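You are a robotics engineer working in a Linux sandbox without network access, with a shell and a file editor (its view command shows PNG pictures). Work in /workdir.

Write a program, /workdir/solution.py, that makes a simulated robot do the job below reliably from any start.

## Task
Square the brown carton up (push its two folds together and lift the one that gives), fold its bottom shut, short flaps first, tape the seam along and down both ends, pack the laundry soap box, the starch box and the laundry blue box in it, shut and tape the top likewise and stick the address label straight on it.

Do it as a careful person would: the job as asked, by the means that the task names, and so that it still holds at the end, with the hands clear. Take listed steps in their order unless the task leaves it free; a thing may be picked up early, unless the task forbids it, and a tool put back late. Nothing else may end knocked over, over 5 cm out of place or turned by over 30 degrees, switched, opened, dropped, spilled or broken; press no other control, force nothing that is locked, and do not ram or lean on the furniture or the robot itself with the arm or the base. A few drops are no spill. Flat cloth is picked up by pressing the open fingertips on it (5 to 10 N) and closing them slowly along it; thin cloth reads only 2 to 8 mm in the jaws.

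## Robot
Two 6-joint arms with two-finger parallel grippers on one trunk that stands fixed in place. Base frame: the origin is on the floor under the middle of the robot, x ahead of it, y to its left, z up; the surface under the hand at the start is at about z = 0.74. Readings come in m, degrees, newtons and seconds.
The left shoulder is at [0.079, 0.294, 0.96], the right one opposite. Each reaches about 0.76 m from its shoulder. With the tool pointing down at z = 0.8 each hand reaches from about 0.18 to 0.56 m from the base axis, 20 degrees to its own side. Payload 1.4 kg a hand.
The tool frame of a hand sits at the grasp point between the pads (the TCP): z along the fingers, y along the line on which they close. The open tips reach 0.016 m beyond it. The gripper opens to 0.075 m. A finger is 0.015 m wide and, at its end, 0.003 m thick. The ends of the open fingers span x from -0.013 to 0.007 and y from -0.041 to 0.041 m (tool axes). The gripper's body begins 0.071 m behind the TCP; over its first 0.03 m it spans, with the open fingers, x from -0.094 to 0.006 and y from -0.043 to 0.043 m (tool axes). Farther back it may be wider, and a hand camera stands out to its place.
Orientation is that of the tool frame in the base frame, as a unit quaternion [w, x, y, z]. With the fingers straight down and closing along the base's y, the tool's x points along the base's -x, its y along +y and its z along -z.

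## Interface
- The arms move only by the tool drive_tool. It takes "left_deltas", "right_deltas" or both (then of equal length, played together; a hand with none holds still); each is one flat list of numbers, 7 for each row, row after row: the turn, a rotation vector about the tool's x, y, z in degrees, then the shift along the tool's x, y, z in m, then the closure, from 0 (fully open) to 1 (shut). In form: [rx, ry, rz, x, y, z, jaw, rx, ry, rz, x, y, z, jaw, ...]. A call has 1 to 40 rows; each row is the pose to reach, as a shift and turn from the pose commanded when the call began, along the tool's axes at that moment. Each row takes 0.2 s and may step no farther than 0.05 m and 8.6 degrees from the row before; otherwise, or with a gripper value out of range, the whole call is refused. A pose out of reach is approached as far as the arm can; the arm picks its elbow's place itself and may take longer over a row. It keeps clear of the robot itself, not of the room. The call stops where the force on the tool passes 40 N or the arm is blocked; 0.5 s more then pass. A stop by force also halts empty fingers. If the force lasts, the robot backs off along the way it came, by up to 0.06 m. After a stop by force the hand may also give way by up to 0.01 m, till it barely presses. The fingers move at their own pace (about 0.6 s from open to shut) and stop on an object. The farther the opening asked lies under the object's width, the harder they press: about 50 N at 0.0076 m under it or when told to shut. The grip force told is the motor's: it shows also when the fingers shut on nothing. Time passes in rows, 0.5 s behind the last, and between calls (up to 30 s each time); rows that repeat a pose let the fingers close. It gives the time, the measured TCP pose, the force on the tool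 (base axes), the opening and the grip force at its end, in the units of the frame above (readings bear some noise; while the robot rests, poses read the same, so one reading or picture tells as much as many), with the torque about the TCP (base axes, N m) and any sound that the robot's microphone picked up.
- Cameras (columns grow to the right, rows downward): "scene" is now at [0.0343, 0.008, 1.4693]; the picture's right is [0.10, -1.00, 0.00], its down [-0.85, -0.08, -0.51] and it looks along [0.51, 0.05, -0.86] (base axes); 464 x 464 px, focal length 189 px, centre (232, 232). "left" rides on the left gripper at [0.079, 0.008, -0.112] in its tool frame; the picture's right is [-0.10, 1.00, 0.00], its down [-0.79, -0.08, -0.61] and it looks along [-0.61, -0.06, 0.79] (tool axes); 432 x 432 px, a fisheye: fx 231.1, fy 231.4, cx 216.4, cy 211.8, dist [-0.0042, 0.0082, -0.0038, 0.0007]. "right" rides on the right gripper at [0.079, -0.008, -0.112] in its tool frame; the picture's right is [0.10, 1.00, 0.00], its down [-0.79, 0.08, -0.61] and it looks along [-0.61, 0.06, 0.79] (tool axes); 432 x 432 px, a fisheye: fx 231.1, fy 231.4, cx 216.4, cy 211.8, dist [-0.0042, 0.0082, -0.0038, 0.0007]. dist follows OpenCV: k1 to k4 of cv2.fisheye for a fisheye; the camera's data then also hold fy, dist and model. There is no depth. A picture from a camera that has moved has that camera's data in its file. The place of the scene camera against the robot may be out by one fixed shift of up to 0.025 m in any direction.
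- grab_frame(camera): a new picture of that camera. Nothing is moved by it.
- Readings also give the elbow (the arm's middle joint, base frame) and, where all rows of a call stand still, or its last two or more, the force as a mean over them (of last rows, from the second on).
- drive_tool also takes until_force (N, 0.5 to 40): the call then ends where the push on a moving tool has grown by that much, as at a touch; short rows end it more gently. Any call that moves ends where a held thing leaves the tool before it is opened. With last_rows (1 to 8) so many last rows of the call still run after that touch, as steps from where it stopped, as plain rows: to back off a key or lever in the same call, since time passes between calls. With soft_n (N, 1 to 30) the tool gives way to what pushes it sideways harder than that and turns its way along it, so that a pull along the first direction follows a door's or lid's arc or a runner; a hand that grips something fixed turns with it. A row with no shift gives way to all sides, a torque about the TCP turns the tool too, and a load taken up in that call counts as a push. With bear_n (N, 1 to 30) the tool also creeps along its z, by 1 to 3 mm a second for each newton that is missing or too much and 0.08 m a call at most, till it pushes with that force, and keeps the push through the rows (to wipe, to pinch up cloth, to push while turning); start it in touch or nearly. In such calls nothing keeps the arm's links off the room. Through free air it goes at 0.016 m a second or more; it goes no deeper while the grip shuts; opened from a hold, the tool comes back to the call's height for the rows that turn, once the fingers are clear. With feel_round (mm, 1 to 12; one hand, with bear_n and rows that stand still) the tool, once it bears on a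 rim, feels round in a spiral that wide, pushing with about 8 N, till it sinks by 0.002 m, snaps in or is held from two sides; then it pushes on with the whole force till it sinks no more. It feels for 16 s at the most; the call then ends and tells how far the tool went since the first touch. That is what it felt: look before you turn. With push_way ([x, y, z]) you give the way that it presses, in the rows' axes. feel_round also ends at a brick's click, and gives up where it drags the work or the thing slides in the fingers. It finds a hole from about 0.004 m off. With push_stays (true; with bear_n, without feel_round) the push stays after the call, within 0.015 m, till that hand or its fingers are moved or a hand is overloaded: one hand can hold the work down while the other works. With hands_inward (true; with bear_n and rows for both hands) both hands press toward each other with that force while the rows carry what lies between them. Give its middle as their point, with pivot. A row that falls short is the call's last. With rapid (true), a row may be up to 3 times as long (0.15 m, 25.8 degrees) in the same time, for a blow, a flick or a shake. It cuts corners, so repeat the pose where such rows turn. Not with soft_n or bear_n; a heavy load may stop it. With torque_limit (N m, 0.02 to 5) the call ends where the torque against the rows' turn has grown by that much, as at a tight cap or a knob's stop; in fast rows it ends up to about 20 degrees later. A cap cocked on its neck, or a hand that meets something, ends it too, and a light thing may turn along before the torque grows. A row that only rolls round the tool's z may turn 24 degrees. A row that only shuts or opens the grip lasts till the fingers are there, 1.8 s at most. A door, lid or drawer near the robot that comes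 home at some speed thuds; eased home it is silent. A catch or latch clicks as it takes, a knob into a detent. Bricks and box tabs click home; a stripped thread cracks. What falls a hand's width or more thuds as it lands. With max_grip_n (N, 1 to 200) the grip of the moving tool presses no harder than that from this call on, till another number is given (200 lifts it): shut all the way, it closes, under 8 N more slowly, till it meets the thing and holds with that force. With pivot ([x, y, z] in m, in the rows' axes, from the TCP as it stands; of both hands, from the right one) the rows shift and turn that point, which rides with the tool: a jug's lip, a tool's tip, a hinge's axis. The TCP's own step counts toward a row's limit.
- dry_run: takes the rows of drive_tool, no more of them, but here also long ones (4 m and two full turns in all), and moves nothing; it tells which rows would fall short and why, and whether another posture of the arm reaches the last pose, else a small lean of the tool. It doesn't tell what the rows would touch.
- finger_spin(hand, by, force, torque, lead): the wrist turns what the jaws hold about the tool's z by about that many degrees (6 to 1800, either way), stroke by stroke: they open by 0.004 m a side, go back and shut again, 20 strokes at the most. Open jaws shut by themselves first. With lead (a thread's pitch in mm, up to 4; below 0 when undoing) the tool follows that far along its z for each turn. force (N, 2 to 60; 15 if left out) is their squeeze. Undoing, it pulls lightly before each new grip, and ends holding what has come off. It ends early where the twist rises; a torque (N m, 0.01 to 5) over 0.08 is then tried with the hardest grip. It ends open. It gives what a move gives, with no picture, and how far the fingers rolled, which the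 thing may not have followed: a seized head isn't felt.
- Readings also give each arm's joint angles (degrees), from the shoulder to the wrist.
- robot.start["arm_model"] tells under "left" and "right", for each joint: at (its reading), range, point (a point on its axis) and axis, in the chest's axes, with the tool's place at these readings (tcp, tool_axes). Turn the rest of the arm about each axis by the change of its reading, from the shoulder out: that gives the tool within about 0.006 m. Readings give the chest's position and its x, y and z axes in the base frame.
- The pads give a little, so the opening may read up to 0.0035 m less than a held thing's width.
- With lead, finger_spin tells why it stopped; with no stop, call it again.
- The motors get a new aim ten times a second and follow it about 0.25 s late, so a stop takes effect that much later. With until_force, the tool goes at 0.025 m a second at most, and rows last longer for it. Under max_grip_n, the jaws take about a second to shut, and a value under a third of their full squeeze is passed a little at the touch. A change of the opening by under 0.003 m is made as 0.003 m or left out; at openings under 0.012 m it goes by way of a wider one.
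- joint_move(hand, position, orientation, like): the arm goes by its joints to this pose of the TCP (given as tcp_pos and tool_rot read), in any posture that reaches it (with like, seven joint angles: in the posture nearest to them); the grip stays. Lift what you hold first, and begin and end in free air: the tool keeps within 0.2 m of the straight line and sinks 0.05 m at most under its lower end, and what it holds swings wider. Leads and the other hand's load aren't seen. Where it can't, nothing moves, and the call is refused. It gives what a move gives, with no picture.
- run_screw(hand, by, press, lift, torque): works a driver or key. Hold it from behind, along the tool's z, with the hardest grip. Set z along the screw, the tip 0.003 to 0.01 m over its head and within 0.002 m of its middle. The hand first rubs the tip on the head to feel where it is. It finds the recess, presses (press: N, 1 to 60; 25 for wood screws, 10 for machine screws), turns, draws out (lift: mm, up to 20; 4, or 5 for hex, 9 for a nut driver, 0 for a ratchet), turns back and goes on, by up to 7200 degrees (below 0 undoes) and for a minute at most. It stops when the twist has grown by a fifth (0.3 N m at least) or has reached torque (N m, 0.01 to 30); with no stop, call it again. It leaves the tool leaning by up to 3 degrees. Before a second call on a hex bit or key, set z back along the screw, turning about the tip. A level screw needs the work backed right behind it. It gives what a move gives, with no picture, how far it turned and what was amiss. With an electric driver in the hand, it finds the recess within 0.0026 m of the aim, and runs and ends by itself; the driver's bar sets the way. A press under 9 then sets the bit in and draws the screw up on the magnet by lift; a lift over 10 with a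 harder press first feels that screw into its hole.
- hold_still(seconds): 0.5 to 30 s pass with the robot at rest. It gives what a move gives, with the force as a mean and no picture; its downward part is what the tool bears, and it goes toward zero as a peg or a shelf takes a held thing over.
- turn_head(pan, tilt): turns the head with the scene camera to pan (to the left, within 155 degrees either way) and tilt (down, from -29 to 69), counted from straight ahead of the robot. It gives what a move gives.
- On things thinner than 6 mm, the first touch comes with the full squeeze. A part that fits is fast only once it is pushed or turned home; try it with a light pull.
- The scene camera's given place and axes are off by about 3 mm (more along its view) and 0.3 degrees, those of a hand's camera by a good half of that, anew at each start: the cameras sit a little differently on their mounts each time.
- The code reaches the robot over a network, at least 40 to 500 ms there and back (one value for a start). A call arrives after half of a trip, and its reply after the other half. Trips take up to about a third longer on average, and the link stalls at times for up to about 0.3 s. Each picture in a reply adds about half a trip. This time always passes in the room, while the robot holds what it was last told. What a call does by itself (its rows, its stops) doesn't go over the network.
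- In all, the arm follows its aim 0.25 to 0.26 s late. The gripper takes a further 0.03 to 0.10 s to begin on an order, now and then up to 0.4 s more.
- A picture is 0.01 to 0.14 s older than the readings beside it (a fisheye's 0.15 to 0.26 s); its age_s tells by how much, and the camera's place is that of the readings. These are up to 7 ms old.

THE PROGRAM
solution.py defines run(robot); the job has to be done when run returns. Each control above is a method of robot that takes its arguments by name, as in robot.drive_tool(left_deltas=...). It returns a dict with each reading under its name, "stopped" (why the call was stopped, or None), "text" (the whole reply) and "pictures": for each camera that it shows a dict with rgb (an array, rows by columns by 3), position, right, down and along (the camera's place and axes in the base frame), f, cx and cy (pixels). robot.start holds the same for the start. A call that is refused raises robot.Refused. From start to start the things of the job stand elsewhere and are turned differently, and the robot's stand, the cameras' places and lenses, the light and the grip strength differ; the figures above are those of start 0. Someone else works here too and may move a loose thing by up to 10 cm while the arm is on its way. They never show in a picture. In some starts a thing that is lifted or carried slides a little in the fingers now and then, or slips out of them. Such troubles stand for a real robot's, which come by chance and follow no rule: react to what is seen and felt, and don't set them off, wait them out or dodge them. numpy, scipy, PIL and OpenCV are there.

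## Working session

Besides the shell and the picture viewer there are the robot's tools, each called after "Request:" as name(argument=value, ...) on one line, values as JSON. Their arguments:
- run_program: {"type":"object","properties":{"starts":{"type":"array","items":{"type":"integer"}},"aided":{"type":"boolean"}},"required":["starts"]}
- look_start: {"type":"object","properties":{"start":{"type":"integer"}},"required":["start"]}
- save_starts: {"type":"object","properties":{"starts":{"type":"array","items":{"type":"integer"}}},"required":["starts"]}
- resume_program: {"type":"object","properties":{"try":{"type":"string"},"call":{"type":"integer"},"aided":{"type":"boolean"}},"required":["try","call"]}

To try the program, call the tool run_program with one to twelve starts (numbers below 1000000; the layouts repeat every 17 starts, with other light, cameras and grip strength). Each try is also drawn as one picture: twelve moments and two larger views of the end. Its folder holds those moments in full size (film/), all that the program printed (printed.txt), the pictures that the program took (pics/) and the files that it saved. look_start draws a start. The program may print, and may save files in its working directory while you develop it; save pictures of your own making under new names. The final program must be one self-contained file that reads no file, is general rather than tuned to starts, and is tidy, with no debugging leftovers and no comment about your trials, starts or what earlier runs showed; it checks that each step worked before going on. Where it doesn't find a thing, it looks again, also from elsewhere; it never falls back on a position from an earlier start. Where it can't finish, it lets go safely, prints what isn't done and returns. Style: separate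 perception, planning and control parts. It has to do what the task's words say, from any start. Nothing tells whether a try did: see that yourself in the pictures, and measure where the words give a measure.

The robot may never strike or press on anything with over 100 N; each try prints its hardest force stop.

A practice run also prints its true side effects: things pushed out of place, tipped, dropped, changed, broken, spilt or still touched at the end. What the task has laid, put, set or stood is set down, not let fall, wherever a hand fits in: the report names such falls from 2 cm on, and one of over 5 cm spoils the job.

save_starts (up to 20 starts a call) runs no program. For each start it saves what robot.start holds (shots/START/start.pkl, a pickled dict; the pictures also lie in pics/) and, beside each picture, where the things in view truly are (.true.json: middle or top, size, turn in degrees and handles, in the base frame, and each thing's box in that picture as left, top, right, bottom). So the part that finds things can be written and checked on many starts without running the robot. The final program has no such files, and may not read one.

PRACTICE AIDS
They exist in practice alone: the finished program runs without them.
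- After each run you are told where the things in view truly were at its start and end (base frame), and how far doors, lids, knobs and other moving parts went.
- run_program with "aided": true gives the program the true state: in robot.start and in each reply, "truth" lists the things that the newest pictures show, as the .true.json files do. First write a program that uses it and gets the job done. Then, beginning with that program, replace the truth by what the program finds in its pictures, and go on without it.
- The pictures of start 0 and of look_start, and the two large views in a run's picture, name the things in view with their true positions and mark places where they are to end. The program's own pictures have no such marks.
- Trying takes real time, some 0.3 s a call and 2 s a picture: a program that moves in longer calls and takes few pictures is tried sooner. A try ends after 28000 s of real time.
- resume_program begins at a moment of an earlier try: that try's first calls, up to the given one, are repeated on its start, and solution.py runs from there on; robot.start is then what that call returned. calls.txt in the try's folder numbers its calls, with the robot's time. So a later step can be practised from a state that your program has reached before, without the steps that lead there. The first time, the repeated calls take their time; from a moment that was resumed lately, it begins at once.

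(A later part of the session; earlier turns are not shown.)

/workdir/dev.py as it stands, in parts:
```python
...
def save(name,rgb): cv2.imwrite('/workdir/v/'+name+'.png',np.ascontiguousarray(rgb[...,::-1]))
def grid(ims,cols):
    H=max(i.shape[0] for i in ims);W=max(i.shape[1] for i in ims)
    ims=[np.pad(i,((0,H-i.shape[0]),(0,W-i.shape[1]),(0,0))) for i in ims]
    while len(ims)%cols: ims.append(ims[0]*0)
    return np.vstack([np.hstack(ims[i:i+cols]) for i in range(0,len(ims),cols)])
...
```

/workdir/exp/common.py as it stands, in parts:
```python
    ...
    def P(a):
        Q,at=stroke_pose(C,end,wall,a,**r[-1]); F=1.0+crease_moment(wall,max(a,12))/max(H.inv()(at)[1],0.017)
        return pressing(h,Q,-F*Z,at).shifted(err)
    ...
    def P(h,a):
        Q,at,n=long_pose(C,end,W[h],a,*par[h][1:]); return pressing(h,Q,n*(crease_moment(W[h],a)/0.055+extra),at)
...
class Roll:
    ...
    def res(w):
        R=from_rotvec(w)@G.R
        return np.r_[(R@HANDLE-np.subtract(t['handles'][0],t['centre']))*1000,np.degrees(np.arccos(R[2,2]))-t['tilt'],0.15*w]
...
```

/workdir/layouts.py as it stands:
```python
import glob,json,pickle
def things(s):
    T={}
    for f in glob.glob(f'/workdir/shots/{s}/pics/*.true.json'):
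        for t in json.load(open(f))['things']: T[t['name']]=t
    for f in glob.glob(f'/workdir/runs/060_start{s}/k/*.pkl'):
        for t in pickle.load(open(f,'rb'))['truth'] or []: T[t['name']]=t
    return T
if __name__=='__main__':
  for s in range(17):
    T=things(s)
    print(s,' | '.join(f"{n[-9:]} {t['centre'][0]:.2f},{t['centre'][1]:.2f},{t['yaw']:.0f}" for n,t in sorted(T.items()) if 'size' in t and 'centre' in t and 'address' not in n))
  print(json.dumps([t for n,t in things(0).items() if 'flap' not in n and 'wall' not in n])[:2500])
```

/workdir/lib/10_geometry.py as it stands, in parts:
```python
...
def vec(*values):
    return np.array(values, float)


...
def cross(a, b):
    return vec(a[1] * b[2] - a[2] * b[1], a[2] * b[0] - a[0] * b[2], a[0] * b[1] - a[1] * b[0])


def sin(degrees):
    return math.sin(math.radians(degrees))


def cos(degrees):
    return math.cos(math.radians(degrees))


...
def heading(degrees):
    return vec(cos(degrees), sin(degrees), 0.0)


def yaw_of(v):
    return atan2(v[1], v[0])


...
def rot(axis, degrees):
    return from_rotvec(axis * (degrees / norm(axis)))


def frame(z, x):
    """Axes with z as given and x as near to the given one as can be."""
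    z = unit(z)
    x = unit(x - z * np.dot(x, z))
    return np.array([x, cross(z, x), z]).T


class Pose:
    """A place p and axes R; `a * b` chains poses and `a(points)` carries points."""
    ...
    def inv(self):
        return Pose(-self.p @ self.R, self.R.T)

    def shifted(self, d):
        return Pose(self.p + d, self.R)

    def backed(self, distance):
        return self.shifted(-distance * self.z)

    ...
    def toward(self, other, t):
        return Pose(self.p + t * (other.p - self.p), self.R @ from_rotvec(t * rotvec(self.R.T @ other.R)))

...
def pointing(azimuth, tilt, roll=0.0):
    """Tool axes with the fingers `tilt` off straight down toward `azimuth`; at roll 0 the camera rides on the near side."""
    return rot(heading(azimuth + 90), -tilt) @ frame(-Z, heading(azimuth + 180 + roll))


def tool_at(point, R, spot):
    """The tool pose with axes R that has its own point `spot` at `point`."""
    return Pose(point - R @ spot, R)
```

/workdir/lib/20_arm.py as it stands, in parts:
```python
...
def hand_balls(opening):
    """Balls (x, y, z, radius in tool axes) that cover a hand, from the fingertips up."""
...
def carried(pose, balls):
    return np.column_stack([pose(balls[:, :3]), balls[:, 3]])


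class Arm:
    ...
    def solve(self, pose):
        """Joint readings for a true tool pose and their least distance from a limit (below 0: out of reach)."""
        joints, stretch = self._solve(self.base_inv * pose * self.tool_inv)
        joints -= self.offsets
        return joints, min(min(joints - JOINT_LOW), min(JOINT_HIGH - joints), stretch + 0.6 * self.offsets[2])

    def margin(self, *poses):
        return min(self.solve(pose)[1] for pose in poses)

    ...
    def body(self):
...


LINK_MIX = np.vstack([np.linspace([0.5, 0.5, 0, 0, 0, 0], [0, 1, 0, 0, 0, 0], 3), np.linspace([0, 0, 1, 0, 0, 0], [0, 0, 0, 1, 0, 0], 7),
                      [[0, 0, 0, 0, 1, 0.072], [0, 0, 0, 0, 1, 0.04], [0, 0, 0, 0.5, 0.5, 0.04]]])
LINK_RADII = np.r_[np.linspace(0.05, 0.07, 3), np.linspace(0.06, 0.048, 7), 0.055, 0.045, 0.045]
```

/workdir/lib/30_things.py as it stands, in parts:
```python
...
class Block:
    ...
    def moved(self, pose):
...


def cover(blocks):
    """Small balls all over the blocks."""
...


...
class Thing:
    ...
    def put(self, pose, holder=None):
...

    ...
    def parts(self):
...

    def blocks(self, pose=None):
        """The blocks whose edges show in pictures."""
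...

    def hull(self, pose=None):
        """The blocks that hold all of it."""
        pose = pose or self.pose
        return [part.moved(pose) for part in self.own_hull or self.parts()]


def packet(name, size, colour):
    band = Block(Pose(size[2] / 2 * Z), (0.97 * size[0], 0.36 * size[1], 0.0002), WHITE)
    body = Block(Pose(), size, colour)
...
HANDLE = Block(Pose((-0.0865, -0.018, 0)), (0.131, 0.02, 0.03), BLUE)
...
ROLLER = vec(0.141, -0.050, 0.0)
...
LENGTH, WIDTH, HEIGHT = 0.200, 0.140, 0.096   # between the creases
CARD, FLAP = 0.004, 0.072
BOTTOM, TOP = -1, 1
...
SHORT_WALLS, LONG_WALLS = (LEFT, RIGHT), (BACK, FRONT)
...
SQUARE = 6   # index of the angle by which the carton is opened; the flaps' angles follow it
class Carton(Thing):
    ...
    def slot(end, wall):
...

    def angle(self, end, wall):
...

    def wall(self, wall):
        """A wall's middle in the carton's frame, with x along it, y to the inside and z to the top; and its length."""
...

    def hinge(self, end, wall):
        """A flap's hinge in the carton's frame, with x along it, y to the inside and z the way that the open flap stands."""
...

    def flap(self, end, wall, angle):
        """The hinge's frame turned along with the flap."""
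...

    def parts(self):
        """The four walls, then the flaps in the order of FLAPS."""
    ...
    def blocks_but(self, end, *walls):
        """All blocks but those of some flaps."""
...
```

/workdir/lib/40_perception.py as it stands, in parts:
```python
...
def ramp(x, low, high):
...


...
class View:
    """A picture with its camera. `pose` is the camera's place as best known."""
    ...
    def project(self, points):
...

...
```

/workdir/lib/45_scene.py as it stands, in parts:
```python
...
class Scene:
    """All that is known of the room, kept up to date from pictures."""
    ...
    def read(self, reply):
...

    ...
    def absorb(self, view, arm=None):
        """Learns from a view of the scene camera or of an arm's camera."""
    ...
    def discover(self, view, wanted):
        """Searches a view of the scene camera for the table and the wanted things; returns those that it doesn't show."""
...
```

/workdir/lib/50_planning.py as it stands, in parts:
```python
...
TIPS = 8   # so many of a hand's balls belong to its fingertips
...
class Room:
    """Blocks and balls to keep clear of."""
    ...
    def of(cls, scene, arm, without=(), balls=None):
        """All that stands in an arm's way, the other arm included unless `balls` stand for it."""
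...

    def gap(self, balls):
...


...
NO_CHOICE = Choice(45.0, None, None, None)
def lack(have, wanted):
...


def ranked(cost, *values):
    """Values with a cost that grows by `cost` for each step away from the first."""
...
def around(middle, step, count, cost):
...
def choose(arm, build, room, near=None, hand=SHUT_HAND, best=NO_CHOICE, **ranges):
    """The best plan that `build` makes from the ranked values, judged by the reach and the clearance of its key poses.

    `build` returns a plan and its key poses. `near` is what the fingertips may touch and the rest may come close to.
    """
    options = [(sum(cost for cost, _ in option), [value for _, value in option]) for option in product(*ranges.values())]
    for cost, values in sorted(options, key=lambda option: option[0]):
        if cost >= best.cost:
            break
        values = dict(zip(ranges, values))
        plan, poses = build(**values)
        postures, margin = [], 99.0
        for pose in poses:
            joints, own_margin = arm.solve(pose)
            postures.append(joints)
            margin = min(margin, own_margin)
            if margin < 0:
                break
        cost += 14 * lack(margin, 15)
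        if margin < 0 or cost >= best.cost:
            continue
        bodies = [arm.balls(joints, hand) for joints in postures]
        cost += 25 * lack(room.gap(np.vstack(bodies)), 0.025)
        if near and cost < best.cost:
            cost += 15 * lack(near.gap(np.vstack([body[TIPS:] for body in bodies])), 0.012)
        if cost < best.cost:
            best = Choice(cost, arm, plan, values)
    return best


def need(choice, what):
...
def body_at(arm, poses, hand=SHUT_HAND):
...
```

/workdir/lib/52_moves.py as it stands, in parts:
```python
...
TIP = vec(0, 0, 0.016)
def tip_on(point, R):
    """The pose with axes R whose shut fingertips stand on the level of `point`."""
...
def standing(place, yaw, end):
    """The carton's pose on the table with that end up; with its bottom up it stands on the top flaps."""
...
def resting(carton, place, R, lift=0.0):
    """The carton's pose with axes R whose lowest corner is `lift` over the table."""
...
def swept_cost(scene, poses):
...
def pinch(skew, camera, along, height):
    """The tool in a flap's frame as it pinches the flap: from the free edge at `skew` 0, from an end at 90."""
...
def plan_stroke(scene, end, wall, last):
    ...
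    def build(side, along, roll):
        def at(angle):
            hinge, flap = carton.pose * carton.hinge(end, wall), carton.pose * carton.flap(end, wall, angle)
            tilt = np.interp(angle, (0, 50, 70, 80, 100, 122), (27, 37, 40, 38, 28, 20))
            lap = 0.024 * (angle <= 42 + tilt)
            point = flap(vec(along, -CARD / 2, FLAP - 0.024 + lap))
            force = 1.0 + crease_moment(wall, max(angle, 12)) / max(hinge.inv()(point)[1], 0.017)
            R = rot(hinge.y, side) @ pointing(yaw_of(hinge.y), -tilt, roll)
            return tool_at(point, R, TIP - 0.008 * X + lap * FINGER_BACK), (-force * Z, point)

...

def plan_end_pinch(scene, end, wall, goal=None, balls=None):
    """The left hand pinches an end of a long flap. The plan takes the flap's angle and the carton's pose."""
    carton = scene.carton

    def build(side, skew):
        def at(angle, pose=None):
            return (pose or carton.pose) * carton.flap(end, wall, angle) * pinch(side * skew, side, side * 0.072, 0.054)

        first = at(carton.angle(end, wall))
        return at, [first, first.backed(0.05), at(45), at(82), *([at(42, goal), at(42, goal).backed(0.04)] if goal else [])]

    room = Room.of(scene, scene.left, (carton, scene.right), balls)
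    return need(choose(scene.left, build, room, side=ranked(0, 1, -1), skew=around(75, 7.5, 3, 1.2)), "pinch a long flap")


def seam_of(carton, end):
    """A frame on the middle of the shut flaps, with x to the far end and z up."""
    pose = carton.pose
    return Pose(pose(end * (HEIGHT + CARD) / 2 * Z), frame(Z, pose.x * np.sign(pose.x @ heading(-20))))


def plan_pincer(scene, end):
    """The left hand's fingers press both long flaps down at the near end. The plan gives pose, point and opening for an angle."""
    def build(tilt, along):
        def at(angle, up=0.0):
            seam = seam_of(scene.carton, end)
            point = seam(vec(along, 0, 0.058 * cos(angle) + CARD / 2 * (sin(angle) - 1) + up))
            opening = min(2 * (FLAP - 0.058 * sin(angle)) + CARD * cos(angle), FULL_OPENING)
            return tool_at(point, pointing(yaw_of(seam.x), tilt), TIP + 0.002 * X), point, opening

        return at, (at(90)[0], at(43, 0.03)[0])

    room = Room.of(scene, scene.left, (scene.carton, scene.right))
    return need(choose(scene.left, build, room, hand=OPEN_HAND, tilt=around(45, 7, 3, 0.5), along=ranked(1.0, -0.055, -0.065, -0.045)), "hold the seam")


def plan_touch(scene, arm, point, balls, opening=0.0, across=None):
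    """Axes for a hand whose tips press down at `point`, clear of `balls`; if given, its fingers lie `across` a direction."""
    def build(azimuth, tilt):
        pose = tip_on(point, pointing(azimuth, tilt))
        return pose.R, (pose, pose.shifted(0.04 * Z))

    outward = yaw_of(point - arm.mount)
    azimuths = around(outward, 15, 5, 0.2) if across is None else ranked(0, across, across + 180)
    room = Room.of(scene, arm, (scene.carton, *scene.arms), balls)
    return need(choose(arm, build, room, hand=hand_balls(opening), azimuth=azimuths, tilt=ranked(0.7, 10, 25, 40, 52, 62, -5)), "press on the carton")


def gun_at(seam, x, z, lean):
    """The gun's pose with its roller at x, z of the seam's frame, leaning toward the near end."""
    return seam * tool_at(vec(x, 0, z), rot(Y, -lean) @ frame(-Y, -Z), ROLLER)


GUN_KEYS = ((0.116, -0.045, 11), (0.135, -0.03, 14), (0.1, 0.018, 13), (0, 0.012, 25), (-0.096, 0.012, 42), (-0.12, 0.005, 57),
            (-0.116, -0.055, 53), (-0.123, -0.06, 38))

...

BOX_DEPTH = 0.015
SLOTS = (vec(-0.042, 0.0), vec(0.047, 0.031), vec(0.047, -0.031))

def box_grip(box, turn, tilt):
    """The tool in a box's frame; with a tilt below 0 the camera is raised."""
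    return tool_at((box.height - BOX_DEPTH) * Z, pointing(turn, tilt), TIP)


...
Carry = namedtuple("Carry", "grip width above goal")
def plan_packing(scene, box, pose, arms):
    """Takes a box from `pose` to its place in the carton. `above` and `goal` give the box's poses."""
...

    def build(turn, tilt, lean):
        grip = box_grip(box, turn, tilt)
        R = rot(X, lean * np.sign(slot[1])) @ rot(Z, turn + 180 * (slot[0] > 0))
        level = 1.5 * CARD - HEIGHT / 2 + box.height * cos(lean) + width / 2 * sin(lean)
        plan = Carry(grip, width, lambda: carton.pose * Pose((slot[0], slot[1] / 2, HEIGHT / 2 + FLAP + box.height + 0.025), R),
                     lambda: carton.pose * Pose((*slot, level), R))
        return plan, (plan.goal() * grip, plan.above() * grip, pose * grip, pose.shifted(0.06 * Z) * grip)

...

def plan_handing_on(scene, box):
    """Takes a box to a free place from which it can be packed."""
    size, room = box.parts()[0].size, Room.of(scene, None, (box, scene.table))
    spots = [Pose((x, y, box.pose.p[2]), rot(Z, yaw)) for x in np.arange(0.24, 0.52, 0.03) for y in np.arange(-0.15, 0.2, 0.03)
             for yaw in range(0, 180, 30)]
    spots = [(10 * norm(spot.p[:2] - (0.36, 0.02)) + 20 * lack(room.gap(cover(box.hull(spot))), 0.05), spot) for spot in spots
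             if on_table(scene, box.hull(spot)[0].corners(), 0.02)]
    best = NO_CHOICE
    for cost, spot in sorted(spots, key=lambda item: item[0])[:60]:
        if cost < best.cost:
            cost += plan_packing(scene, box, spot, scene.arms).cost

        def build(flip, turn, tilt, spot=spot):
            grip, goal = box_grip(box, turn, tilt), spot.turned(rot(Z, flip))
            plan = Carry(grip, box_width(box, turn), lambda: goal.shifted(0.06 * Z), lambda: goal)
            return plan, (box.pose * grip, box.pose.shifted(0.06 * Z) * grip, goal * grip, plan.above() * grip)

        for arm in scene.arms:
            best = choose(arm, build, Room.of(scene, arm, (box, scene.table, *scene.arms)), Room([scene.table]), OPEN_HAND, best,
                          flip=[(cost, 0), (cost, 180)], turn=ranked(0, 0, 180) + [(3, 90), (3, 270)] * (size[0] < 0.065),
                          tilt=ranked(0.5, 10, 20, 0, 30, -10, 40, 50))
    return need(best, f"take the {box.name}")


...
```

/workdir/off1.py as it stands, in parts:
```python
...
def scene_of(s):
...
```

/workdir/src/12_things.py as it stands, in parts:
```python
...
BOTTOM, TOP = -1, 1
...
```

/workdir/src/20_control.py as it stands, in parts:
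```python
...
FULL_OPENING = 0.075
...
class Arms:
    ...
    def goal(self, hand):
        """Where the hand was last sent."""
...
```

```bash
cd /workdir && python3 - <<'E'
p='lib/52_moves.py'; s=open(p).read()
def sub(a,b,new):
    global s
    i=s.index(a); j=s.index(b,i); s=s[:i]+new+s[j:]
sub('def seam_of','BOX_DEPTH =','''def seam_of(carton, end):
    """A frame on the middle of the shut flaps, with x to the end that is far from the left arm and z up."""
    pose = carton.pose
    return Pose(pose(end * (HEIGHT + CARD) / 2 * Z), frame(Z, pose.x * np.sign(pose.x @ heading(-50))))


def plan_pincer(scene, end, balls):
    """The left hand's fingers press both long flaps down at the near end. The plan gives pose, point and opening for an angle."""
    def build(tilt, along):
        def at(angle, up=0.0):
            seam = seam_of(scene.carton, end)
            point = seam(vec(along, 0, 0.058 * cos(angle) + CARD / 2 * (sin(angle) - 1) + up))
            opening = min(2 * (FLAP - 0.058 * sin(angle)) + CARD * cos(angle), FULL_OPENING)
            return tool_at(point, pointing(yaw_of(seam.x), tilt), TIP + 0.002 * X), point, opening

        return at, (at(90)[0], at(43, 0.03)[0])

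    room = Room.of(scene, scene.left, (scene.carton, scene.gun, scene.right), balls)
    return need(choose(scene.left, build, room, hand=hand_balls(0.03), tilt=around(45, 7, 3, 0.5), along=ranked(1.0, -0.055, -0.065, -0.045)),
                "hold the seam")


def plan_touch(scene, arm, points, balls):
    """A pose in which the shut fingertips stand on one of the ranked points of the carton, with the arm clear of `balls`."""
    def build(point, azimuth, tilt):
        pose = tip_on(point, pointing(azimuth, tilt))
        return pose, (pose, pose.shifted(0.04 * Z))

    room = Room.of(scene, arm, (scene.carton, scene.gun, *scene.arms), balls)
    return need(choose(arm, build, room, point=points, azimuth=around(yaw_of(points[0][1] - arm.mount), 15, 4, 0.2),
                       tilt=ranked(0.7, 10, 25, 40, 52, 62)), "press on the carton")


def gun_at(seam, x, z, lean):
    """The gun's pose with its roller at x, z of the seam's frame, leaning toward the near end."""
    return seam * tool_at(vec(x, 0, z), rot(Y, -lean) @ frame(-Y, -Z), ROLLER)


GUN_KEYS = ((0.135, -0.03, 14), (0.116, -0.045, 11), (0.1, 0.018, 13), (0.025, 0.012, 20),
            (-0.096, 0.012, 42), (-0.12, 0.005, 57), (-0.116, -0.055, 53), (-0.123, -0.06, 38))


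def handle_grip(turn, tilt):
    """The tool in the gun's frame, tilted toward the nose; at `turn` 180 the camera rides on the nose's side."""
    return Pose((-0.055, HANDLE.pose.p[1], -0.002), pointing(0, tilt, turn))


TAPING_GRIP = handle_grip(180, 15)


def gun_sweep(scene, end, keys):
    """Balls over the right arm and the gun at these places along the seam."""
    seam, load = seam_of(scene.carton, end), np.vstack([hand_balls(0.02), carried(TAPING_GRIP.inv(), scene.gun.balls())])
    return body_at(scene.right, [gun_at(seam, *key) * TAPING_GRIP for key in keys], load)


def plan_anchor(scene, end):
    """The left hand holds the carton down beside the tape while the gun goes down the near end."""
    seam = seam_of(scene.carton, end)
    points = [(cost, seam(vec(x, 0.042, 0))) for cost, x in ranked(1.0, 0.02, 0.05, -0.01)]
    return plan_touch(scene, scene.left, points, gun_sweep(scene, end, GUN_KEYS[4:]))


def plan_squeeze(scene):
    """Both hands hold the carton by two opposite walls and lay it over, with the open flaps to the robot.

    Returns the carton's way and each hand's choice, whose plan gives the hand's pose at a pose of the carton.
    """
    carton, start = scene.carton, scene.carton.pose
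    best = (2 * NO_CHOICE.cost, None, [NO_CHOICE])
    for (axis, span), (cost_a, yaw), (cost_b, slide) in product(((start.x, LENGTH), (start.y, WIDTH)), around(0, 25, 1, 1.0), ranked(1.0, 0.03, 0, 0.06)):
        left = axis * np.sign(axis[1])
        ahead = cross(left, Z)
        way = [resting(carton, start.p + t * slide * ahead, rot(Z, yaw * t) @ rot(left, 90 * t) @ start.R, 0.015) for t in np.linspace(0, 1, 7)]
        way = [start, *way, way[-1].shifted(-0.015 * Z)]
        cost, choices = cost_a + cost_b + swept_cost(scene, way), []
        for arm in scene.arms:
            def build(inward, dip, camera, outward=arm.side * left, ahead=ahead, span=span):
                R = frame(cos(inward) * (cos(dip) * ahead - sin(dip) * Z) - sin(inward) * outward, camera * outward)

                def at(pose, out=0.0):
                    return pose * Pose(R=start.R.T) * tool_at(outward * (span / 2 + CARD + out + 0.007 * cos(inward)), R, TIP)

                return at, [at(start, 0.025), *(at(pose) for pose in way[1::2]), at(way[-1], 0.03)]

            if cost < best[0]:
                choices.append(choose(arm, build, Room.of(scene, arm, (carton, *scene.arms)), hand=hand_balls(0.055),
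                                      inward=around(65, 10, 2, 0.7), dip=around(15, 15, 3, 0.5), camera=ranked(0, 1, -1)))
                cost += choices[-1].cost + NO_CHOICE.cost * (choices[-1].plan is None)
        if cost < best[0]:
            best = (cost, way, choices)
    return best[1], [need(choice, "lay the carton over") for choice in best[2]]


''')
sub('BOX_DEPTH =','def box_grip','''BOX_DEPTH = 0.014
SLOTS = (vec(-0.04, 0.0), vec(0.047, 0.029), vec(0.047, -0.03))


''')
sub('    def build(turn, tilt, lean):','def plan_handing_on','''    def build(turn, tilt, lean, splay, swing):
        grip, side = box_grip(box, turn, tilt), np.sign(slot[1])
        R = rot(X, side * lean) @ rot(Z, turn + 180 * (slot[0] > 0) + side * splay)
        level = 1.5 * CARD + 0.006 - HEIGHT / 2 + box.height * cos(lean) + width / 2 * sin(lean)
        above = Pose((slot[0], slot[1] / 2, HEIGHT / 2 + FLAP + box.height + 0.02), rot(X, swing) @ R)
        plan = Carry(grip, width, lambda: carton.pose * above, lambda: carton.pose * Pose((*slot, level), R))
        return plan, (pose * grip, pose.shifted(0.06 * Z) * grip, *(plan.above().toward(plan.goal(), t) * grip for t in (0, 0.6, 1)))

    best = NO_CHOICE
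    for arm in arms:
        room, near = Room.of(scene, arm, (box, carton, scene.table, *scene.arms)), Room(carton.blocks() + [scene.table])
        best = choose(arm, build, room, near, hand_balls(width + 0.006), best, turn=ranked(0, 0, 180), tilt=around(-19, 4, 1, 0.3),
                      lean=ranked(0.5, 8, 14) if slot[1] else [(0, 0)], splay=ranked(1.0, 5, 9) if slot[1] else [(0, 0)], swing=around(0, 12, 1, 1.0))
    return best


''')
open(p,'w').write(s)
p='lib/30_things.py'; s=open(p).read()
s=s.replace('''        return [part.moved(pose) for part in self.own_hull or self.parts()]
''','''        return [part.moved(pose) for part in self.own_hull or self.parts()]

    def balls(self):
        return cover(self.hull(Pose()))
''')
open(p,'w').write(s)
E
cat > off2.py <<'E'
from off1 import *
S=scene_of(0); C=S.carton
for t in S.things():
    if t is not C: t.found=False
S.feeder.put(Pose((0.6,0.14,0.7775),rot(Z,-90)))
C.values[SQUARE]=90
def cost(f,*a):
    try: r=f(*a); return r.cost if hasattr(r,'cost') else sum(c.cost for c in r[1])
    except Failed: return 45
def longs(C): return sorted(LONG_WALLS,key=lambda w:-(C.pose*C.wall(w)[0]).p@heading(yaw_of(C.pose.x)+90))
def f(end):
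    a,b=longs(C); seam=seam_of(C,end)
    c=[cost(plan_stroke,S,end,w,130) for w in SHORT_WALLS]+[cost(plan_holding,S,end,b)]+[cost(plan_end_pinch,S,end,w) for w in (a,b)]
    c+=[14*lack(S.right.margin(*[gun_at(seam,*k)*TAPING_GRIP for k in GUN_KEYS]),15),cost(plan_pincer,S,end,gun_sweep(S,end,GUN_KEYS[:4])),cost(plan_anchor,S,end)]
    if end==TOP: c+=[plan_packing(S,bx,Pose((0.3,-0.45,0.76),rot(Z,50)),[S.right]).cost for bx in S.boxes]+[cost(plan_label,S)]
    else: c+=[cost(plan_squeeze,S)]
    return c
end=int(sys.argv[1])
for x in (0.35,0.41,0.47):
    for y in (-0.06,-0.14,-0.22,-0.28):
        out=[]
        for yaw in range(-75,-29,10):
            C.put(standing((x,y),yaw,end)); out.append((sum(c:=f(end)),yaw,c))
        b=min(out); print(x,y,' '.join(f'{o[0]:3.0f}' for o in out),'best',b[1],np.round(b[2]).astype(int),flush=True)
E
time ( (python3 off2.py -1 > /tmp/a1) & (python3 off2.py 1 >/tmp/a2); wait); for i in 1 2; do echo; cat /tmp/a$i; done
```

```text
0.35 -0.06 107  78  78  53 104 best -45 [ 1  3  1 12  8  0  1  8 19]
0.35 -0.14  65  64  50  80 107 best -55 [ 1  4  1  7  3  0  1 10 22]
0.35 -0.22  59  86  65  93 126 best -75 [ 3  3  1  2  0  1  1 45  3]
0.35 -0.28  98  87  91 118 145 best -65 [ 1  5  1  1  0  0  1 32 45]
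0.41 -0.06  80  69  66  32  29 best -35 [1 5 1 2 6 0 1 2 9]
0.41 -0.14  62  62  85  29  65 best -45 [ 1  5  1  1  3  0  1  3 14]
0.41 -0.22  57  98  67  49 110 best -45 [ 6  7  1  0  1  0  1  4 30]
0.41 -0.28  98  98  81  72 153 best -45 [10 17  1  4  4  3  2 12 21]
0.47 -0.06  80  66  76  56  72 best -45 [ 1  5  9  3  2  0  1 29  5]
0.47 -0.14  66  63 101  45 107 best -45 [ 1  8  3  0  1  0  1 10 21]
0.47 -0.22  60  98  99 116 113 best -75 [ 1  3  1  0  0  0  1 45  9]
0.47 -0.28  98  99 113 145 141 best -75 [ 1  5  1  0  0  0  1 45 45]

0.35 -0.06 243 231 205 218 248 best -55 [ 3  1  1 45 17  0  1 15 45 28 45  4]
0.35 -0.14 229 206 181 213 255 best -55 [ 1  4  1 45 12  0  1  4 45 19 45  4]
0.35 -0.22 216 184 171 230 302 best -55 [ 1  5  1 45  6  0  1  3 45 15 45  4]
0.35 -0.28 184 184 199 265 313 best -75 [ 1  5  1 21  1  0  1 45 45 18 45  1]
0.41 -0.06 228 223 198 179 209 best -45 [ 1  5  1 45 14  0  1  5 45 14 45  3]
0.41 -0.14 221 215 177 170 210 best -45 [ 1  5  1 45  7  0  1  3 45 15 45  2]
0.41 -0.22 176 194 173 204 234 best -55 [ 1  5  1 45  2  0  1 10 45 16 45  2]
0.41 -0.28 159 166 199 233 278 best -75 [ 1  5  1  1  0  0  1 45 45 14 45  1]
0.47 -0.06 225 215 209 161 157 best -35 [ 1  6  1 22 10  0  1  3 45 21 45  2]
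0.47 -0.14 179 168 168 140 176 best -45 [ 1  5  1 15  3  0  1  4 45 19 45  1]
0.47 -0.22 163 159 148 166 228 best -55 [ 1  5  1  1  0  0  1 29 45 19 45  1]
0.47 -0.28 158 160 191 198 266 best -75 [ 1  5  1  0  0  0  1 45 45 14 45  1]
real	0m35.604s
user	0m59.676s
sys	0m0.212s
```

```bash
cd /workdir && cat > off3.py <<'E'
from off1 import *
S=scene_of(0); C=S.carton; C.values[SQUARE]=90; A=S.left
def longs(C): return sorted(LONG_WALLS,key=lambda w:-(C.pose*C.wall(w)[0]).p@heading(yaw_of(C.pose.x)+90))
for end in (1,):
  C.put(standing((0.41,-0.14),-50,end))
  for w in longs(C):
    side=-np.sign((C.pose*C.hinge(end,w)).x@heading(-50))
    for cam in (1,-1):
      for skew in (45,60,75,90):
        out=''
        for a in (0,45,82):
            j,m=A.solve(C.pose*C.flap(end,w,a)*pinch(side*skew,cam*side,side*0.072,0.054)); out+=f'{str(j.round().astype(int)):32}{m:4.0f} '
        print(w,cam,skew,out)
for t in S.things():
    if t is not C: t.found=False
for bx in S.boxes:
    r=plan_packing(S,bx,Pose((0.35,-0.5,0.76),rot(Z,50)),[S.right]); print(r.cost,r.values)
A=S.right
for box,slot in zip(S.boxes,SLOTS):
    for swing in (-12,0,12):
        grip=box_grip(box,0,-19); side=np.sign(slot[1]); R=rot(X,side*8)@rot(Z,180*(slot[0]>0)+side*5)
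        above=Pose((slot[0],slot[1]/2,HEIGHT/2+FLAP+box.height+0.02),rot(X,swing)@R); j,m=A.solve(C.pose*above*grip); print(box.name,swing,j.round(),round(m))
E
python3 off3.py
```

```text
1 1 45 [ 42  22 106   7  84  -6]         69 [ 63  29 112 -10 130 -25]         48 [ 71  55 111 -63 155 -72]         23 
1 1 60 [ 41  17 124 -21  82  -5]         51 [ 61  27 128 -41 121 -36]         47 [ 69  54 123 -82 138 -79]          6 
1 1 75 [ 40  21 137 -53  80  -3]         35 [ 58  32 139 -69 108 -43]         19 [ 64  55 132 -95 119 -81]         -7 
1 1 90 [ 40  35 142 -87  80   0]          1 [ 52  42 142 -94  92 -45]         -6 [  57   57  137 -104   97  -82]  -16 
1 -1 45 [ 40  18 129 -11  83 173]        -55 [ 58  26 133 -31 127 151]        -33 [ 65  52 132 -83 149 105]          5 
1 -1 60 [ 40  25 139 -44  81 175]        -57 [ 53  34 142 -63 114 140]        -22 [ 58  55 137 -97 128 100]         -9 
1 -1 75 [ 39  40 142 -77  80 177]        -59 [ 47  46 142 -88  98 135]        -17 [  50   58  138 -104  105   98]  -16 
1 -1 90 [  40   58  136 -104   80 -180]  -62 [  41   59  136 -105   81  135]  -17 [  41   60  135 -105   81   98]  -17 
3 1 45 [ 62  23 105   8  99   9]         70 [ 41  28 114 -14  53  29]         51 [ 33  55 114 -67  29  74]         21 
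3 1 60 [ 64  19 123 -20 102   7]         52 [ 43  27 130 -43  63  38]         45 [ 35  54 125 -84  46  79]          4 
3 1 75 [ 65  22 135 -52 104   4]         36 [ 48  32 139 -70  77  44]         18 [ 41  55 133 -96  66  81]         -8 
3 1 90 [ 66  35 141 -86 106   0]          2 [ 53  42 142 -94  93  45]         -6 [  48   57  138 -105   88   82]  -17 
3 -1 45 [  65   19  127  -10  100 -170]  -52 [  47   26  135  -34   57 -147]  -29 [  40   52  133  -86   35 -104]    2 
3 -1 60 [  65   25  138  -42  103 -172]  -54 [  52   34  142  -64   71 -138]  -20 [  47   55  138  -98   57 -100]  -10 
3 -1 75 [  66   40  141  -75  105 -176]  -58 [  59   46  142  -87   88 -134]  -16 [  56   58  138 -104   81  -98]  -16 
3 -1 90 [  66   58  135 -102  106  180]  -62 [  64   59  135 -103  104 -135]  -17 [  64   60  134 -104  104  -98]  -16 
45.0 None
13.374332966650623 {'turn': 180, 'tilt': -15, 'lean': 14, 'splay': 9, 'swing': 0}
45.0 None
laundry soap box -12 [ 18.  45.  53. 100.  77.  68.] -12
laundry soap box 0 [16. 33. 72. 83. 73. 65.] 5
laundry soap box 12 [14. 23. 88. 67. 68. 63.] 21
starch box -12 [  33.   27.   80.   73.  109. -103.] 15
starch box 0 [  32.   16.   96.   56.  107. -103.] 15
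starch box 12 [  31.    6.  111.   39.  106. -104.] 14
laundry blue box -12 [ 33.  41.  61.  97. 111. -91.] -9
laundry blue box 0 [ 33.  29.  78.  81. 110. -92.] 7
laundry blue box 12 [ 32.  18.  93.  65. 108. -93.] 23
```

```bash
cd /workdir && cat > off4.py <<'E'
from dev import *
ims=[]
for s,k,arm in ((0,0,'right'),(3,7,'right'),(3,7,'left'),(5,4,'left')):
    fs=sorted(glob.glob(f'runs/060_start{s}/k/*.pkl')); P=[pickle.load(open(f,'rb')) for f in fs]
    S=Scene(dict(P[1]['reading'],pictures={'left':P[1],'right':P[2]})); last=None
    for i,(f,p) in enumerate(zip(fs,P)):
        S.read(p['reading']); v=View(p); cam=f[:-4].split('_')[-1]
        if i==0: S.discover(v,list(S.marks))
        else: S.absorb(v,{'left':S.left,'right':S.right}.get(cam))
        if cam=='scene': last=(p,v)
    S.read(last[0]['reading']); v=last[1]; A=getattr(S,arm); B=A.body(); sc=5
    im=cv2.resize(np.uint8(v.rgb),None,fx=sc,fy=sc,interpolation=cv2.INTER_CUBIC)
    for b in list(B[-3:])+list(B[-22:-13]):
        px=v.project(b[:3]); r=b[3]*189/((b[:3]-v.pose.p)@v.pose.z)
        cv2.circle(im,tuple(int(x) for x in (px+0.5)*sc),int(r*sc),(255,255,0),1)
    c=((v.project(B[-2,:3])+0.5)*sc).astype(int); ims.append(im[max(c[1]-230,0):c[1]+230,max(c[0]-230,0):c[0]+230])
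save('a',grid(ims,2))
E
python3 off4.py; ls runs/059_start0 runs/059_start0/film | head -40
```

```text
runs/059_start0:
calls.txt
film
film.png
k
log.txt
pics
printed.txt
s
solution.py

runs/059_start0/film:
00_405s.png
01_405s.png
02_428s.png
03_428s.png
04_428s.png
05_428s.png
06_451s.png
07_451s.png
08_451s.png
09_451s.png
10_461s.png
11_461s.png
```

View /workdir/v/a.png

```text
read_image /workdir/v/a.png failed: ret.returncode=1, ret.stderr=b'convert: the picture is 4508x920 pixels; each side may be at most 4096\n'
```

```bash
cd /workdir && sed -i 's/ims.append(im\[max(c\[1\]-230,0):c\[1\]+230,max(c\[0\]-230,0):c\[0\]+230\])/c=np.clip(c,230,2080); ims.append(im[c[1]-230:c[1]+230,c[0]-230:c[0]+230])/' off4.py && python3 off4.py && python3 mont.py v/b.png 2 1 runs/059_start0/film/02_428s.png runs/059_start0/film/07_451s.png
```

```text
(no output)
```

View /workdir/v/a.png

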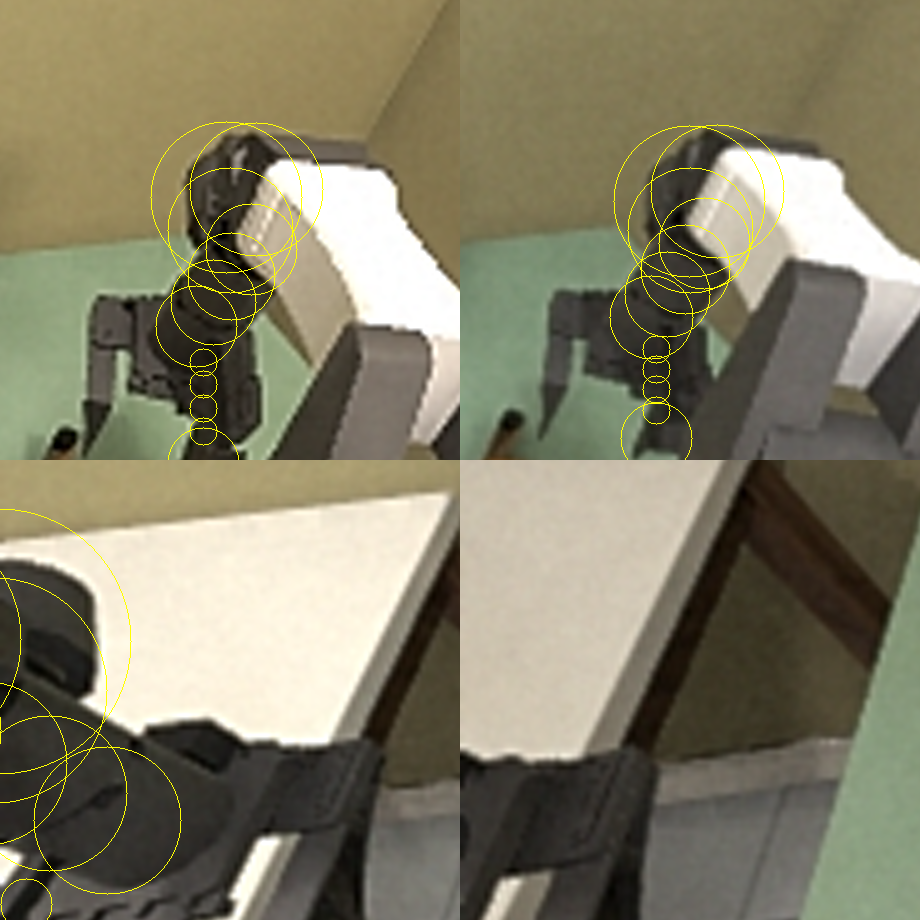

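View /workdir/v/b.png

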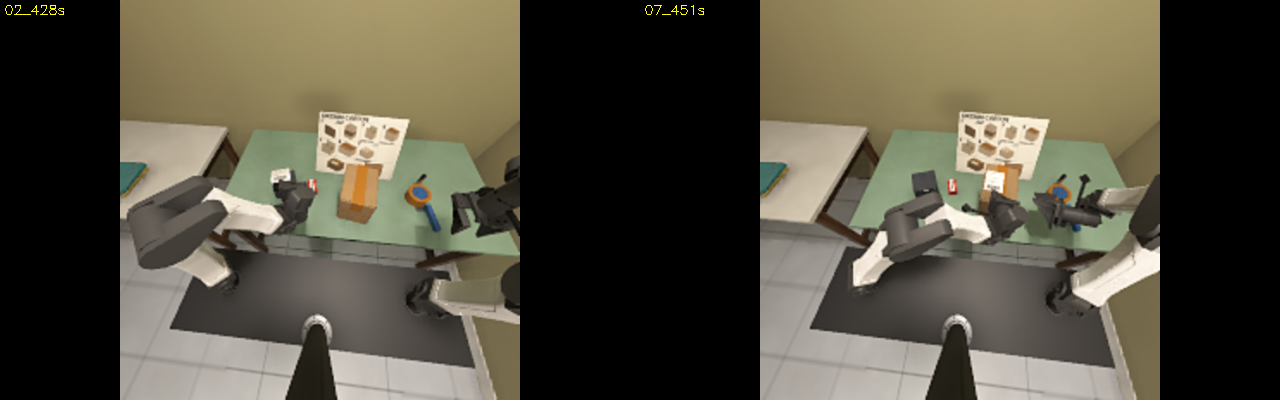

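```bash
cd /workdir && python3 - <<'E'
p='lib/20_arm.py'; s=open(p).read()
s=s.replace("[0, 0, 0, 0.5, 0.5, 0.04]]])","[0, 0, 0, 0.5, 0.5, 0.05]]])").replace("0.055, 0.045, 0.045]","0.04, 0.036, 0.04]")
open(p,'w').write(s)
p='lib/52_moves.py'; s=open(p).read()
def sub(a,b,new):
    global s
    i=s.index(a); j=s.index(b,i); s=s[:i]+new+s[j:]
sub('    def build(side, skew):','def seam_of','''    def build(side, skew, along):
        def at(angle, pose=None):
            return (pose or carton.pose) * carton.flap(end, wall, angle) * pinch(side * skew, side, side * along, 0.054)

        return at, (at(82), at(45), at(carton.angle(end, wall)), at(carton.angle(end, wall)).backed(0.05))

    other = sum(LONG_WALLS) - wall
    near = Room(carton.blocks_but(end, wall, *SHORT_WALLS, *[other] * int(carton.angle(end, other) > 25)))
    return need(choose(scene.left, build, Room.of(scene, scene.left, (carton, scene.right), balls), near, side=ranked(0, 1, -1),
                       skew=ranked(0.7, 75, 69, 82, 63, 57, 51, 45), along=ranked(1.0, 0.072, 0.079, 0.086)), "pinch a long flap")


''')
s=s.replace("def plan_end_pinch(scene, end, wall, goal=None, balls=None):","def plan_end_pinch(scene, end, wall, balls=None):")
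s=s.replace('''        def at(angle, pose=None):
            return (pose or carton.pose) * carton.flap''','''        def at(angle):
            return carton.pose * carton.flap''').replace("The plan takes the flap's angle and the carton's pose.","The plan takes the flap's angle.")
s=s.replace("points = [(cost, seam(vec(x, 0.042, 0))) for cost, x in ranked(1.0, 0.02, 0.05, -0.01)]","points = [(cost, seam(vec(x, 0.048, 0))) for cost, x in ranked(1.0, 0.02, 0.05, -0.01, 0.07)]")
s=s.replace("15, 4, 0.2),\n                       tilt=ranked(0.7, 10, 25, 40, 52, 62))","12, 5, 0.2),\n                       tilt=ranked(0.7, 10, 25, 40, 50, 58, 65))")
sub('    for (axis, span), (cost_a','        if cost < best[0]:\n            best = (cost, way','''    walls = Room(carton.blocks())
    for (axis, span), (cost_a, yaw), (cost_b, slide) in product(((start.x, LENGTH), (start.y, WIDTH)), around(0, 20, 2, 0.7), ranked(1.0, 0.03, 0, 0.06)):
        left = axis * np.sign(axis[1])
        ahead = cross(left, Z)
        way = [resting(carton, start.p + t * slide * X, rot(Z, yaw * ramp(t, 0, 0.5)) @ rot(left, 90 * t) @ start.R, 0.015) for t in np.linspace(0, 1, 7)]
        way = [start, *way, way[-1].shifted(-0.015 * Z)]
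        cost, choices = cost_a + cost_b + swept_cost(scene, way), []
        for arm in scene.arms:
            def build(inward, dip, camera, outward=arm.side * left, ahead=ahead, span=span, way=way):
                R = frame(cos(inward) * (cos(dip) * ahead - sin(dip) * Z) - sin(inward) * outward, camera * outward)

                def at(pose, out=0.0):
                    return pose * Pose(R=start.R.T) * tool_at(outward * (span / 2 + CARD + out + 0.007 * cos(inward)), R, TIP)

                if walls.gap(carried(at(start), SQUEEZING_HAND[TIPS:])) < 0.004:
                    return None, ()
                return at, [at(start, 0.025), *(at(pose) for pose in way[1::2]), at(way[-1], 0.03)]

            if cost < best[0]:
                choices.append(choose(arm, build, Room.of(scene, arm, (carton, *scene.arms)), hand=SQUEEZING_HAND,
                                      inward=ranked(0.7, 65, 75, 55, 45, 85, 35), dip=around(15, 15, 3, 0.5), camera=ranked(0, 1, -1)))
                cost += choices[-1].cost + NO_CHOICE.cost * (choices[-1].plan is None)
''')
s=s.replace("def plan_squeeze(scene):","SQUEEZE_OPENING = 0.055\nSQUEEZING_HAND = hand_balls(SQUEEZE_OPENING)\n\n\ndef plan_squeeze(scene):")
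open(p,'w').write(s)
p='lib/50_planning.py'; s=open(p).read()
s=s.replace("        if margin < 0 or cost >= best.cost:","        if plan is None or margin < 0 or cost >= best.cost:")
open(p,'w').write(s)
E
sed -i 's/for y in (-0.06,-0.14,-0.22,-0.28)/for y in (-0.08,-0.16,-0.24)/' off2.py
time ( (python3 off2.py -1 > /tmp/a1) & (python3 off2.py 1 >/tmp/a2); wait); for i in 1 2; do echo; cat /tmp/a$i; done
```

```text
0.35 -0.08 112 113 129 129 142 best -75 [ 3  1  1 45 10  1  1 45  4]
0.35 -0.16  86  83  62 129 147 best -55 [ 0  1  1 19 16  0  1  4 19]
0.35 -0.24  73  55  68 132 129 best -65 [ 1  1  1 10 10  0  1 26  6]
0.41 -0.08 111 107  90  54 112 best -45 [ 1  3  1 17 21  0  1  6  4]
0.41 -0.16  77  78  49  80  60 best -55 [ 1  1  1 12 11  0  1 18  4]
0.41 -0.24  71  87  81  68 141 best -45 [ 9  9  1 12 13  0  1  3 19]
0.47 -0.08  91  90  87  61  92 best -45 [ 1  5  6 15 13  0  1 13  7]
0.47 -0.16  72  77  77  62  97 best -45 [ 2 10  2 10 10  0  1  4 23]
0.47 -0.24  77 112 120 128 134 best -75 [ 0  1  1 10 10  0  1 45 11]

0.35 -0.08 213 241 203 196 230 best -45 [ 0  1  1 45 45  0  5  2 45  2 45  4]
0.35 -0.16 209 211 192 197 245 best -55 [ 0  1  1 45 45  0  1  3 45  2 45  4]
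0.35 -0.24 200 192 196 254 303 best -65 [ 1  1  1 45 41  0  1  8 45  2 45  2]
0.41 -0.08 205 207 204 191 197 best -45 [ 1  1  1 45 45  0  1  3 45  2 45  3]
0.41 -0.16 201 201 170 195 245 best -55 [ 1  1  1 45 22  0  1  6 45  2 45  2]
0.41 -0.24 170 180 168 242 284 best -55 [ 2  1  1 45 15  0  1  4 45  8 45  1]
0.47 -0.08 205 199 202 177 206 best -45 [ 1  3  1 45 26  0  1  6 45  2 45  2]
0.47 -0.16 178 174 163 166 230 best -55 [ 1  1  1 25 12  0  1 29 45  2 45  1]
0.47 -0.24 161 162 142 195 279 best -55 [ 2  3  1 10 10  0  1 14 45 11 45  1]
real	0m46.447s
user	1m2.649s
sys	0m0.187s
```

```bash
cd /workdir && python3 - <<'E'
p='lib/52_moves.py'; s=open(p).read()
def sub(a,b,new):
    global s
    i=s.index(a); j=s.index(b,i); s=s[:i]+new+s[j:]
sub('def plan_end_pinch','def seam_of','''def plan_push(scene, arm, end, wall, balls):
    """The shut fingertips push a long flap down from outside. The plan gives pose, point and the way of the push for an angle."""
    carton = scene.carton

    def build(along, fore, lean):
        def at(angle, off=0.0):
            seam, flap = seam_of(carton, end), carton.pose * carton.flap(end, wall, angle)
            point = flap(vec(0, -CARD / 2 - 0.002 - off, np.interp(angle, (50, 90), (0.06, 0.052)))) + along * seam.x
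            inward = (carton.pose * carton.hinge(end, wall)).y
            R = rot(cross(inward, Z), lean) @ pointing(yaw_of(seam.x), fore) if arm.side > 0 else pointing(yaw_of(inward), lean, fore - 45)
            return tool_at(point, R, TIP - 0.002 * Z - 0.005 * (R[:, 0] @ flap.y) * -X), point, flap.y

        return at, (at(90)[0], at(45)[0], at(carton.angle(end, wall), 0.015)[0])

    room = Room.of(scene, arm, (carton, *scene.arms), balls)
    return need(choose(arm, build, room, Room(carton.blocks_but(end, wall, *SHORT_WALLS)), along=around(-0.02 * arm.side - 0.02, 0.02, 1, 0.5),
                       fore=around(45, 10, 2, 0.5), lean=around(35, 8, 2, 0.7)), "fold a long flap")


''')
s=s.replace("seam(vec(x, 0.048, 0))) for cost, x in ranked(1.0, 0.02, 0.05, -0.01, 0.07)]","seam(vec(x, 0.054, 0))) for cost, x in ranked(1.0, -0.03, 0.0, -0.06, 0.03)]").replace("GUN_KEYS[4:]))","GUN_KEYS[3:]))")
s=s.replace("(0.025, 0.012, 20),\n","(0.025, 0.012, 20), (-0.035, 0.012, 28),\n")
open(p,'w').write(s)
E
cat > off3.py <<'E'
from off1 import *
import dev
S=scene_of(0); C=S.carton; C.values[SQUARE]=90; A=S.right
for t in S.things():
    if t is not C: t.found=False
C.put(standing((0.43,-0.22),-50,BOTTOM))
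r=plan_anchor(S,BOTTOM); print('anchor',r.cost,r.values,S.left.solve(r.plan), Room([S.table],gun_sweep(S,BOTTOM,GUN_KEYS[3:])).gap(body_at(S.left,[r.plan])))
way,ch=plan_squeeze(S); print(yaw_of(way[-1].z),way[-1].p)
for c in ch: print(c.cost,c.values,*[(c.arm.solve(c.plan(p))[0].round(),round(c.arm.solve(c.plan(p))[1])) for p in way[1::3]])
C.put(standing((0.43,-0.22),-50,TOP)); near=Room(C.blocks())
for box,slot in zip(S.boxes,SLOTS):
    for swing in (0,12):
        grip=box_grip(box,0,-19); side=np.sign(slot[1]); R=rot(X,side*8)@rot(Z,180*(slot[0]>0)+side*5)
        above=C.pose*Pose((slot[0],slot[1]/2,HEIGHT/2+FLAP+box.height+0.02),rot(X,swing)@R); goal=C.pose*Pose((*slot,-0.017),R); out=''
        for t in (0,0.6,1):
            j,m=A.solve(above.toward(goal,t)*grip); b=A.balls(j,hand_balls(0.052)); g=[near.gap(x[None]) for x in b]; out+=f' m{m:.0f} g{min(g):.3f} k{np.argmin(g)-len(g)}'
        print(box.name,swing,out)
E
python3 off3.py
```

```text
anchor 3.433189828904764 {'point': array([ 0.452, -0.162,  0.91 ]), 'azimuth': -97.69877736523836, 'tilt': 65} (array([ 37.594,  48.711,  66.567,  17.815,  38.213, -36.319]), np.float64(36.21349905057068)) 0.0237103957754596Traceback (most recent call last):
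  File "/workdir/off3.py", line 8, in <module>
    way,ch=plan_squeeze(S); print(yaw_of(way[-1].z),way[-1].p)
           ~~~~~~~~~~~~^^^
  File "/workdir/lib/52_moves.py", line 273, in plan_squeeze
    return best[1], [need(choice, "lay the carton over") for choice in best[2]]
                     ~~~~^^^^^^^^^^^^^^^^^^^^^^^^^^^^^^^
  File "/workdir/lib/50_planning.py", line 119, in need
    raise Failed(f"no hand can {what}")
dev.Failed: no hand can lay the carton over
```

```bash
cd /workdir && cat > off3.py <<'E'
from off1 import *
S=scene_of(0); C=S.carton; C.values[SQUARE]=90; A=S.right
for t in S.things():
    if t is not C: t.found=False
for place,yaw in (((0.43,-0.22),-50),((0.43,-0.22),-70),((0.43,-0.12),-50)):
  C.put(standing(place,yaw,BOTTOM)); start=C.pose; walls=Room(C.blocks())
  for axis,span in ((start.x,LENGTH),(start.y,WIDTH)):
    left=axis*np.sign(axis[1]); ahead=cross(left,Z)
    for arm in S.arms:
      out=[]
      for t in (0,0.5,1):
        pose=resting(C,start.p,rot(left,90*t)@start.R,0.01); res=[]
        for inward,dip,camera in product((35,45,55,65,75,85),range(-45,61,15),(1,-1)):
            o=arm.side*left; R=frame(cos(inward)*(cos(dip)*ahead-sin(dip)*Z)-sin(inward)*o,camera*o); T=Pose(R=start.R.T)*tool_at(o*(span/2+CARD+0.004),R,TIP)
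            if walls.gap(carried(start*T,SQUEEZING_HAND[TIPS:]))<0.004: res.append((-99,)); continue
            j,m=arm.solve(pose*T); res.append((round(m),inward,dip,camera,j.round().astype(int).tolist()))
        out.append(res)
      k=max(range(len(res)),key=lambda i:min(o[i][0] for o in out)); print(place,yaw,span,arm.name,out[0][k][1:4],*[(o[k][0],o[k][4]) for o in out])
C.put(standing((0.43,-0.22),-50,TOP)); near=Room(C.blocks())
for box,slot in zip(S.boxes,SLOTS):
    for swing in (0,12):
        grip=box_grip(box,0,-19); side=np.sign(slot[1]); R=rot(X,side*8)@rot(Z,180*(slot[0]>0)+side*5)
        above=C.pose*Pose((slot[0],slot[1]/2,HEIGHT/2+FLAP+box.height+0.02),rot(X,swing)@R); goal=C.pose*Pose((*slot,-0.017),R); out=''
        for t in (0,0.6,1):
            j,m=A.solve(above.toward(goal,t)*grip); b=A.balls(j,hand_balls(0.052)); g=[near.gap(x[None]) for x in b]; out+=f' m{m:.0f} g{min(g):.3f} k{np.argmin(g)-len(g)}'
        print(box.name,swing,out)
E
python3 off3.py
```

```text
(0.43, -0.22) -50 0.2 left (55, 45, 1) (46, [70, 36, 108, -21, 132, -27]) (65, [57, 25, 110, -9, 96, 4]) (49, [43, 40, 117, -39, 60, 36])
(0.43, -0.22) -50 0.2 right (35, -30, -1) (-63, [-22, 114, 14, -151, 26, -173]) (-12, [-23, 74, 42, 100, 15, -28]) (-6, [-17, 79, 28, 94, 49, 15])
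(0.43, -0.22) -50 0.14 left (35, -30, -1) (-4, [32, 113, 14, -76, 40, 103]) (35, [32, 62, 71, -22, 38, 83]) (-46, [34, 83, 14, 65, 48, 71])
(0.43, -0.22) -50 0.14 right (55, 60, 1) (6, [1, -21, 169, -27, 73, -45]) (37, [-18, -6, 137, 20, 39, -36]) (16, [-26, 37, 112, 54, 18, -49])
(0.43, -0.22) -70 0.2 left (55, 30, 1) (36, [63, 36, 124, -52, 113, -57]) (64, [51, 25, 111, -12, 83, -23]) (45, [38, 43, 99, -10, 47, 3])
(0.43, -0.22) -70 0.2 right (35, 0, -1) (3, [-30, 56, 120, -85, 5, 90]) (33, [-26, 40, 90, 51, 35, 28]) (-1, [-19, 67, 48, 89, 63, 46])Traceback (most recent call last):
  File "/workdir/off3.py", line 18, in <module>
    k=max(range(len(res)),key=lambda i:min(o[i][0] for o in out)); print(place,yaw,span,arm.name,out[0][k][1:4],*[(o[k][0],o[k][4]) for o in out])
                                                                                                                           ~~~~^^^
IndexError: tuple index out of range
```

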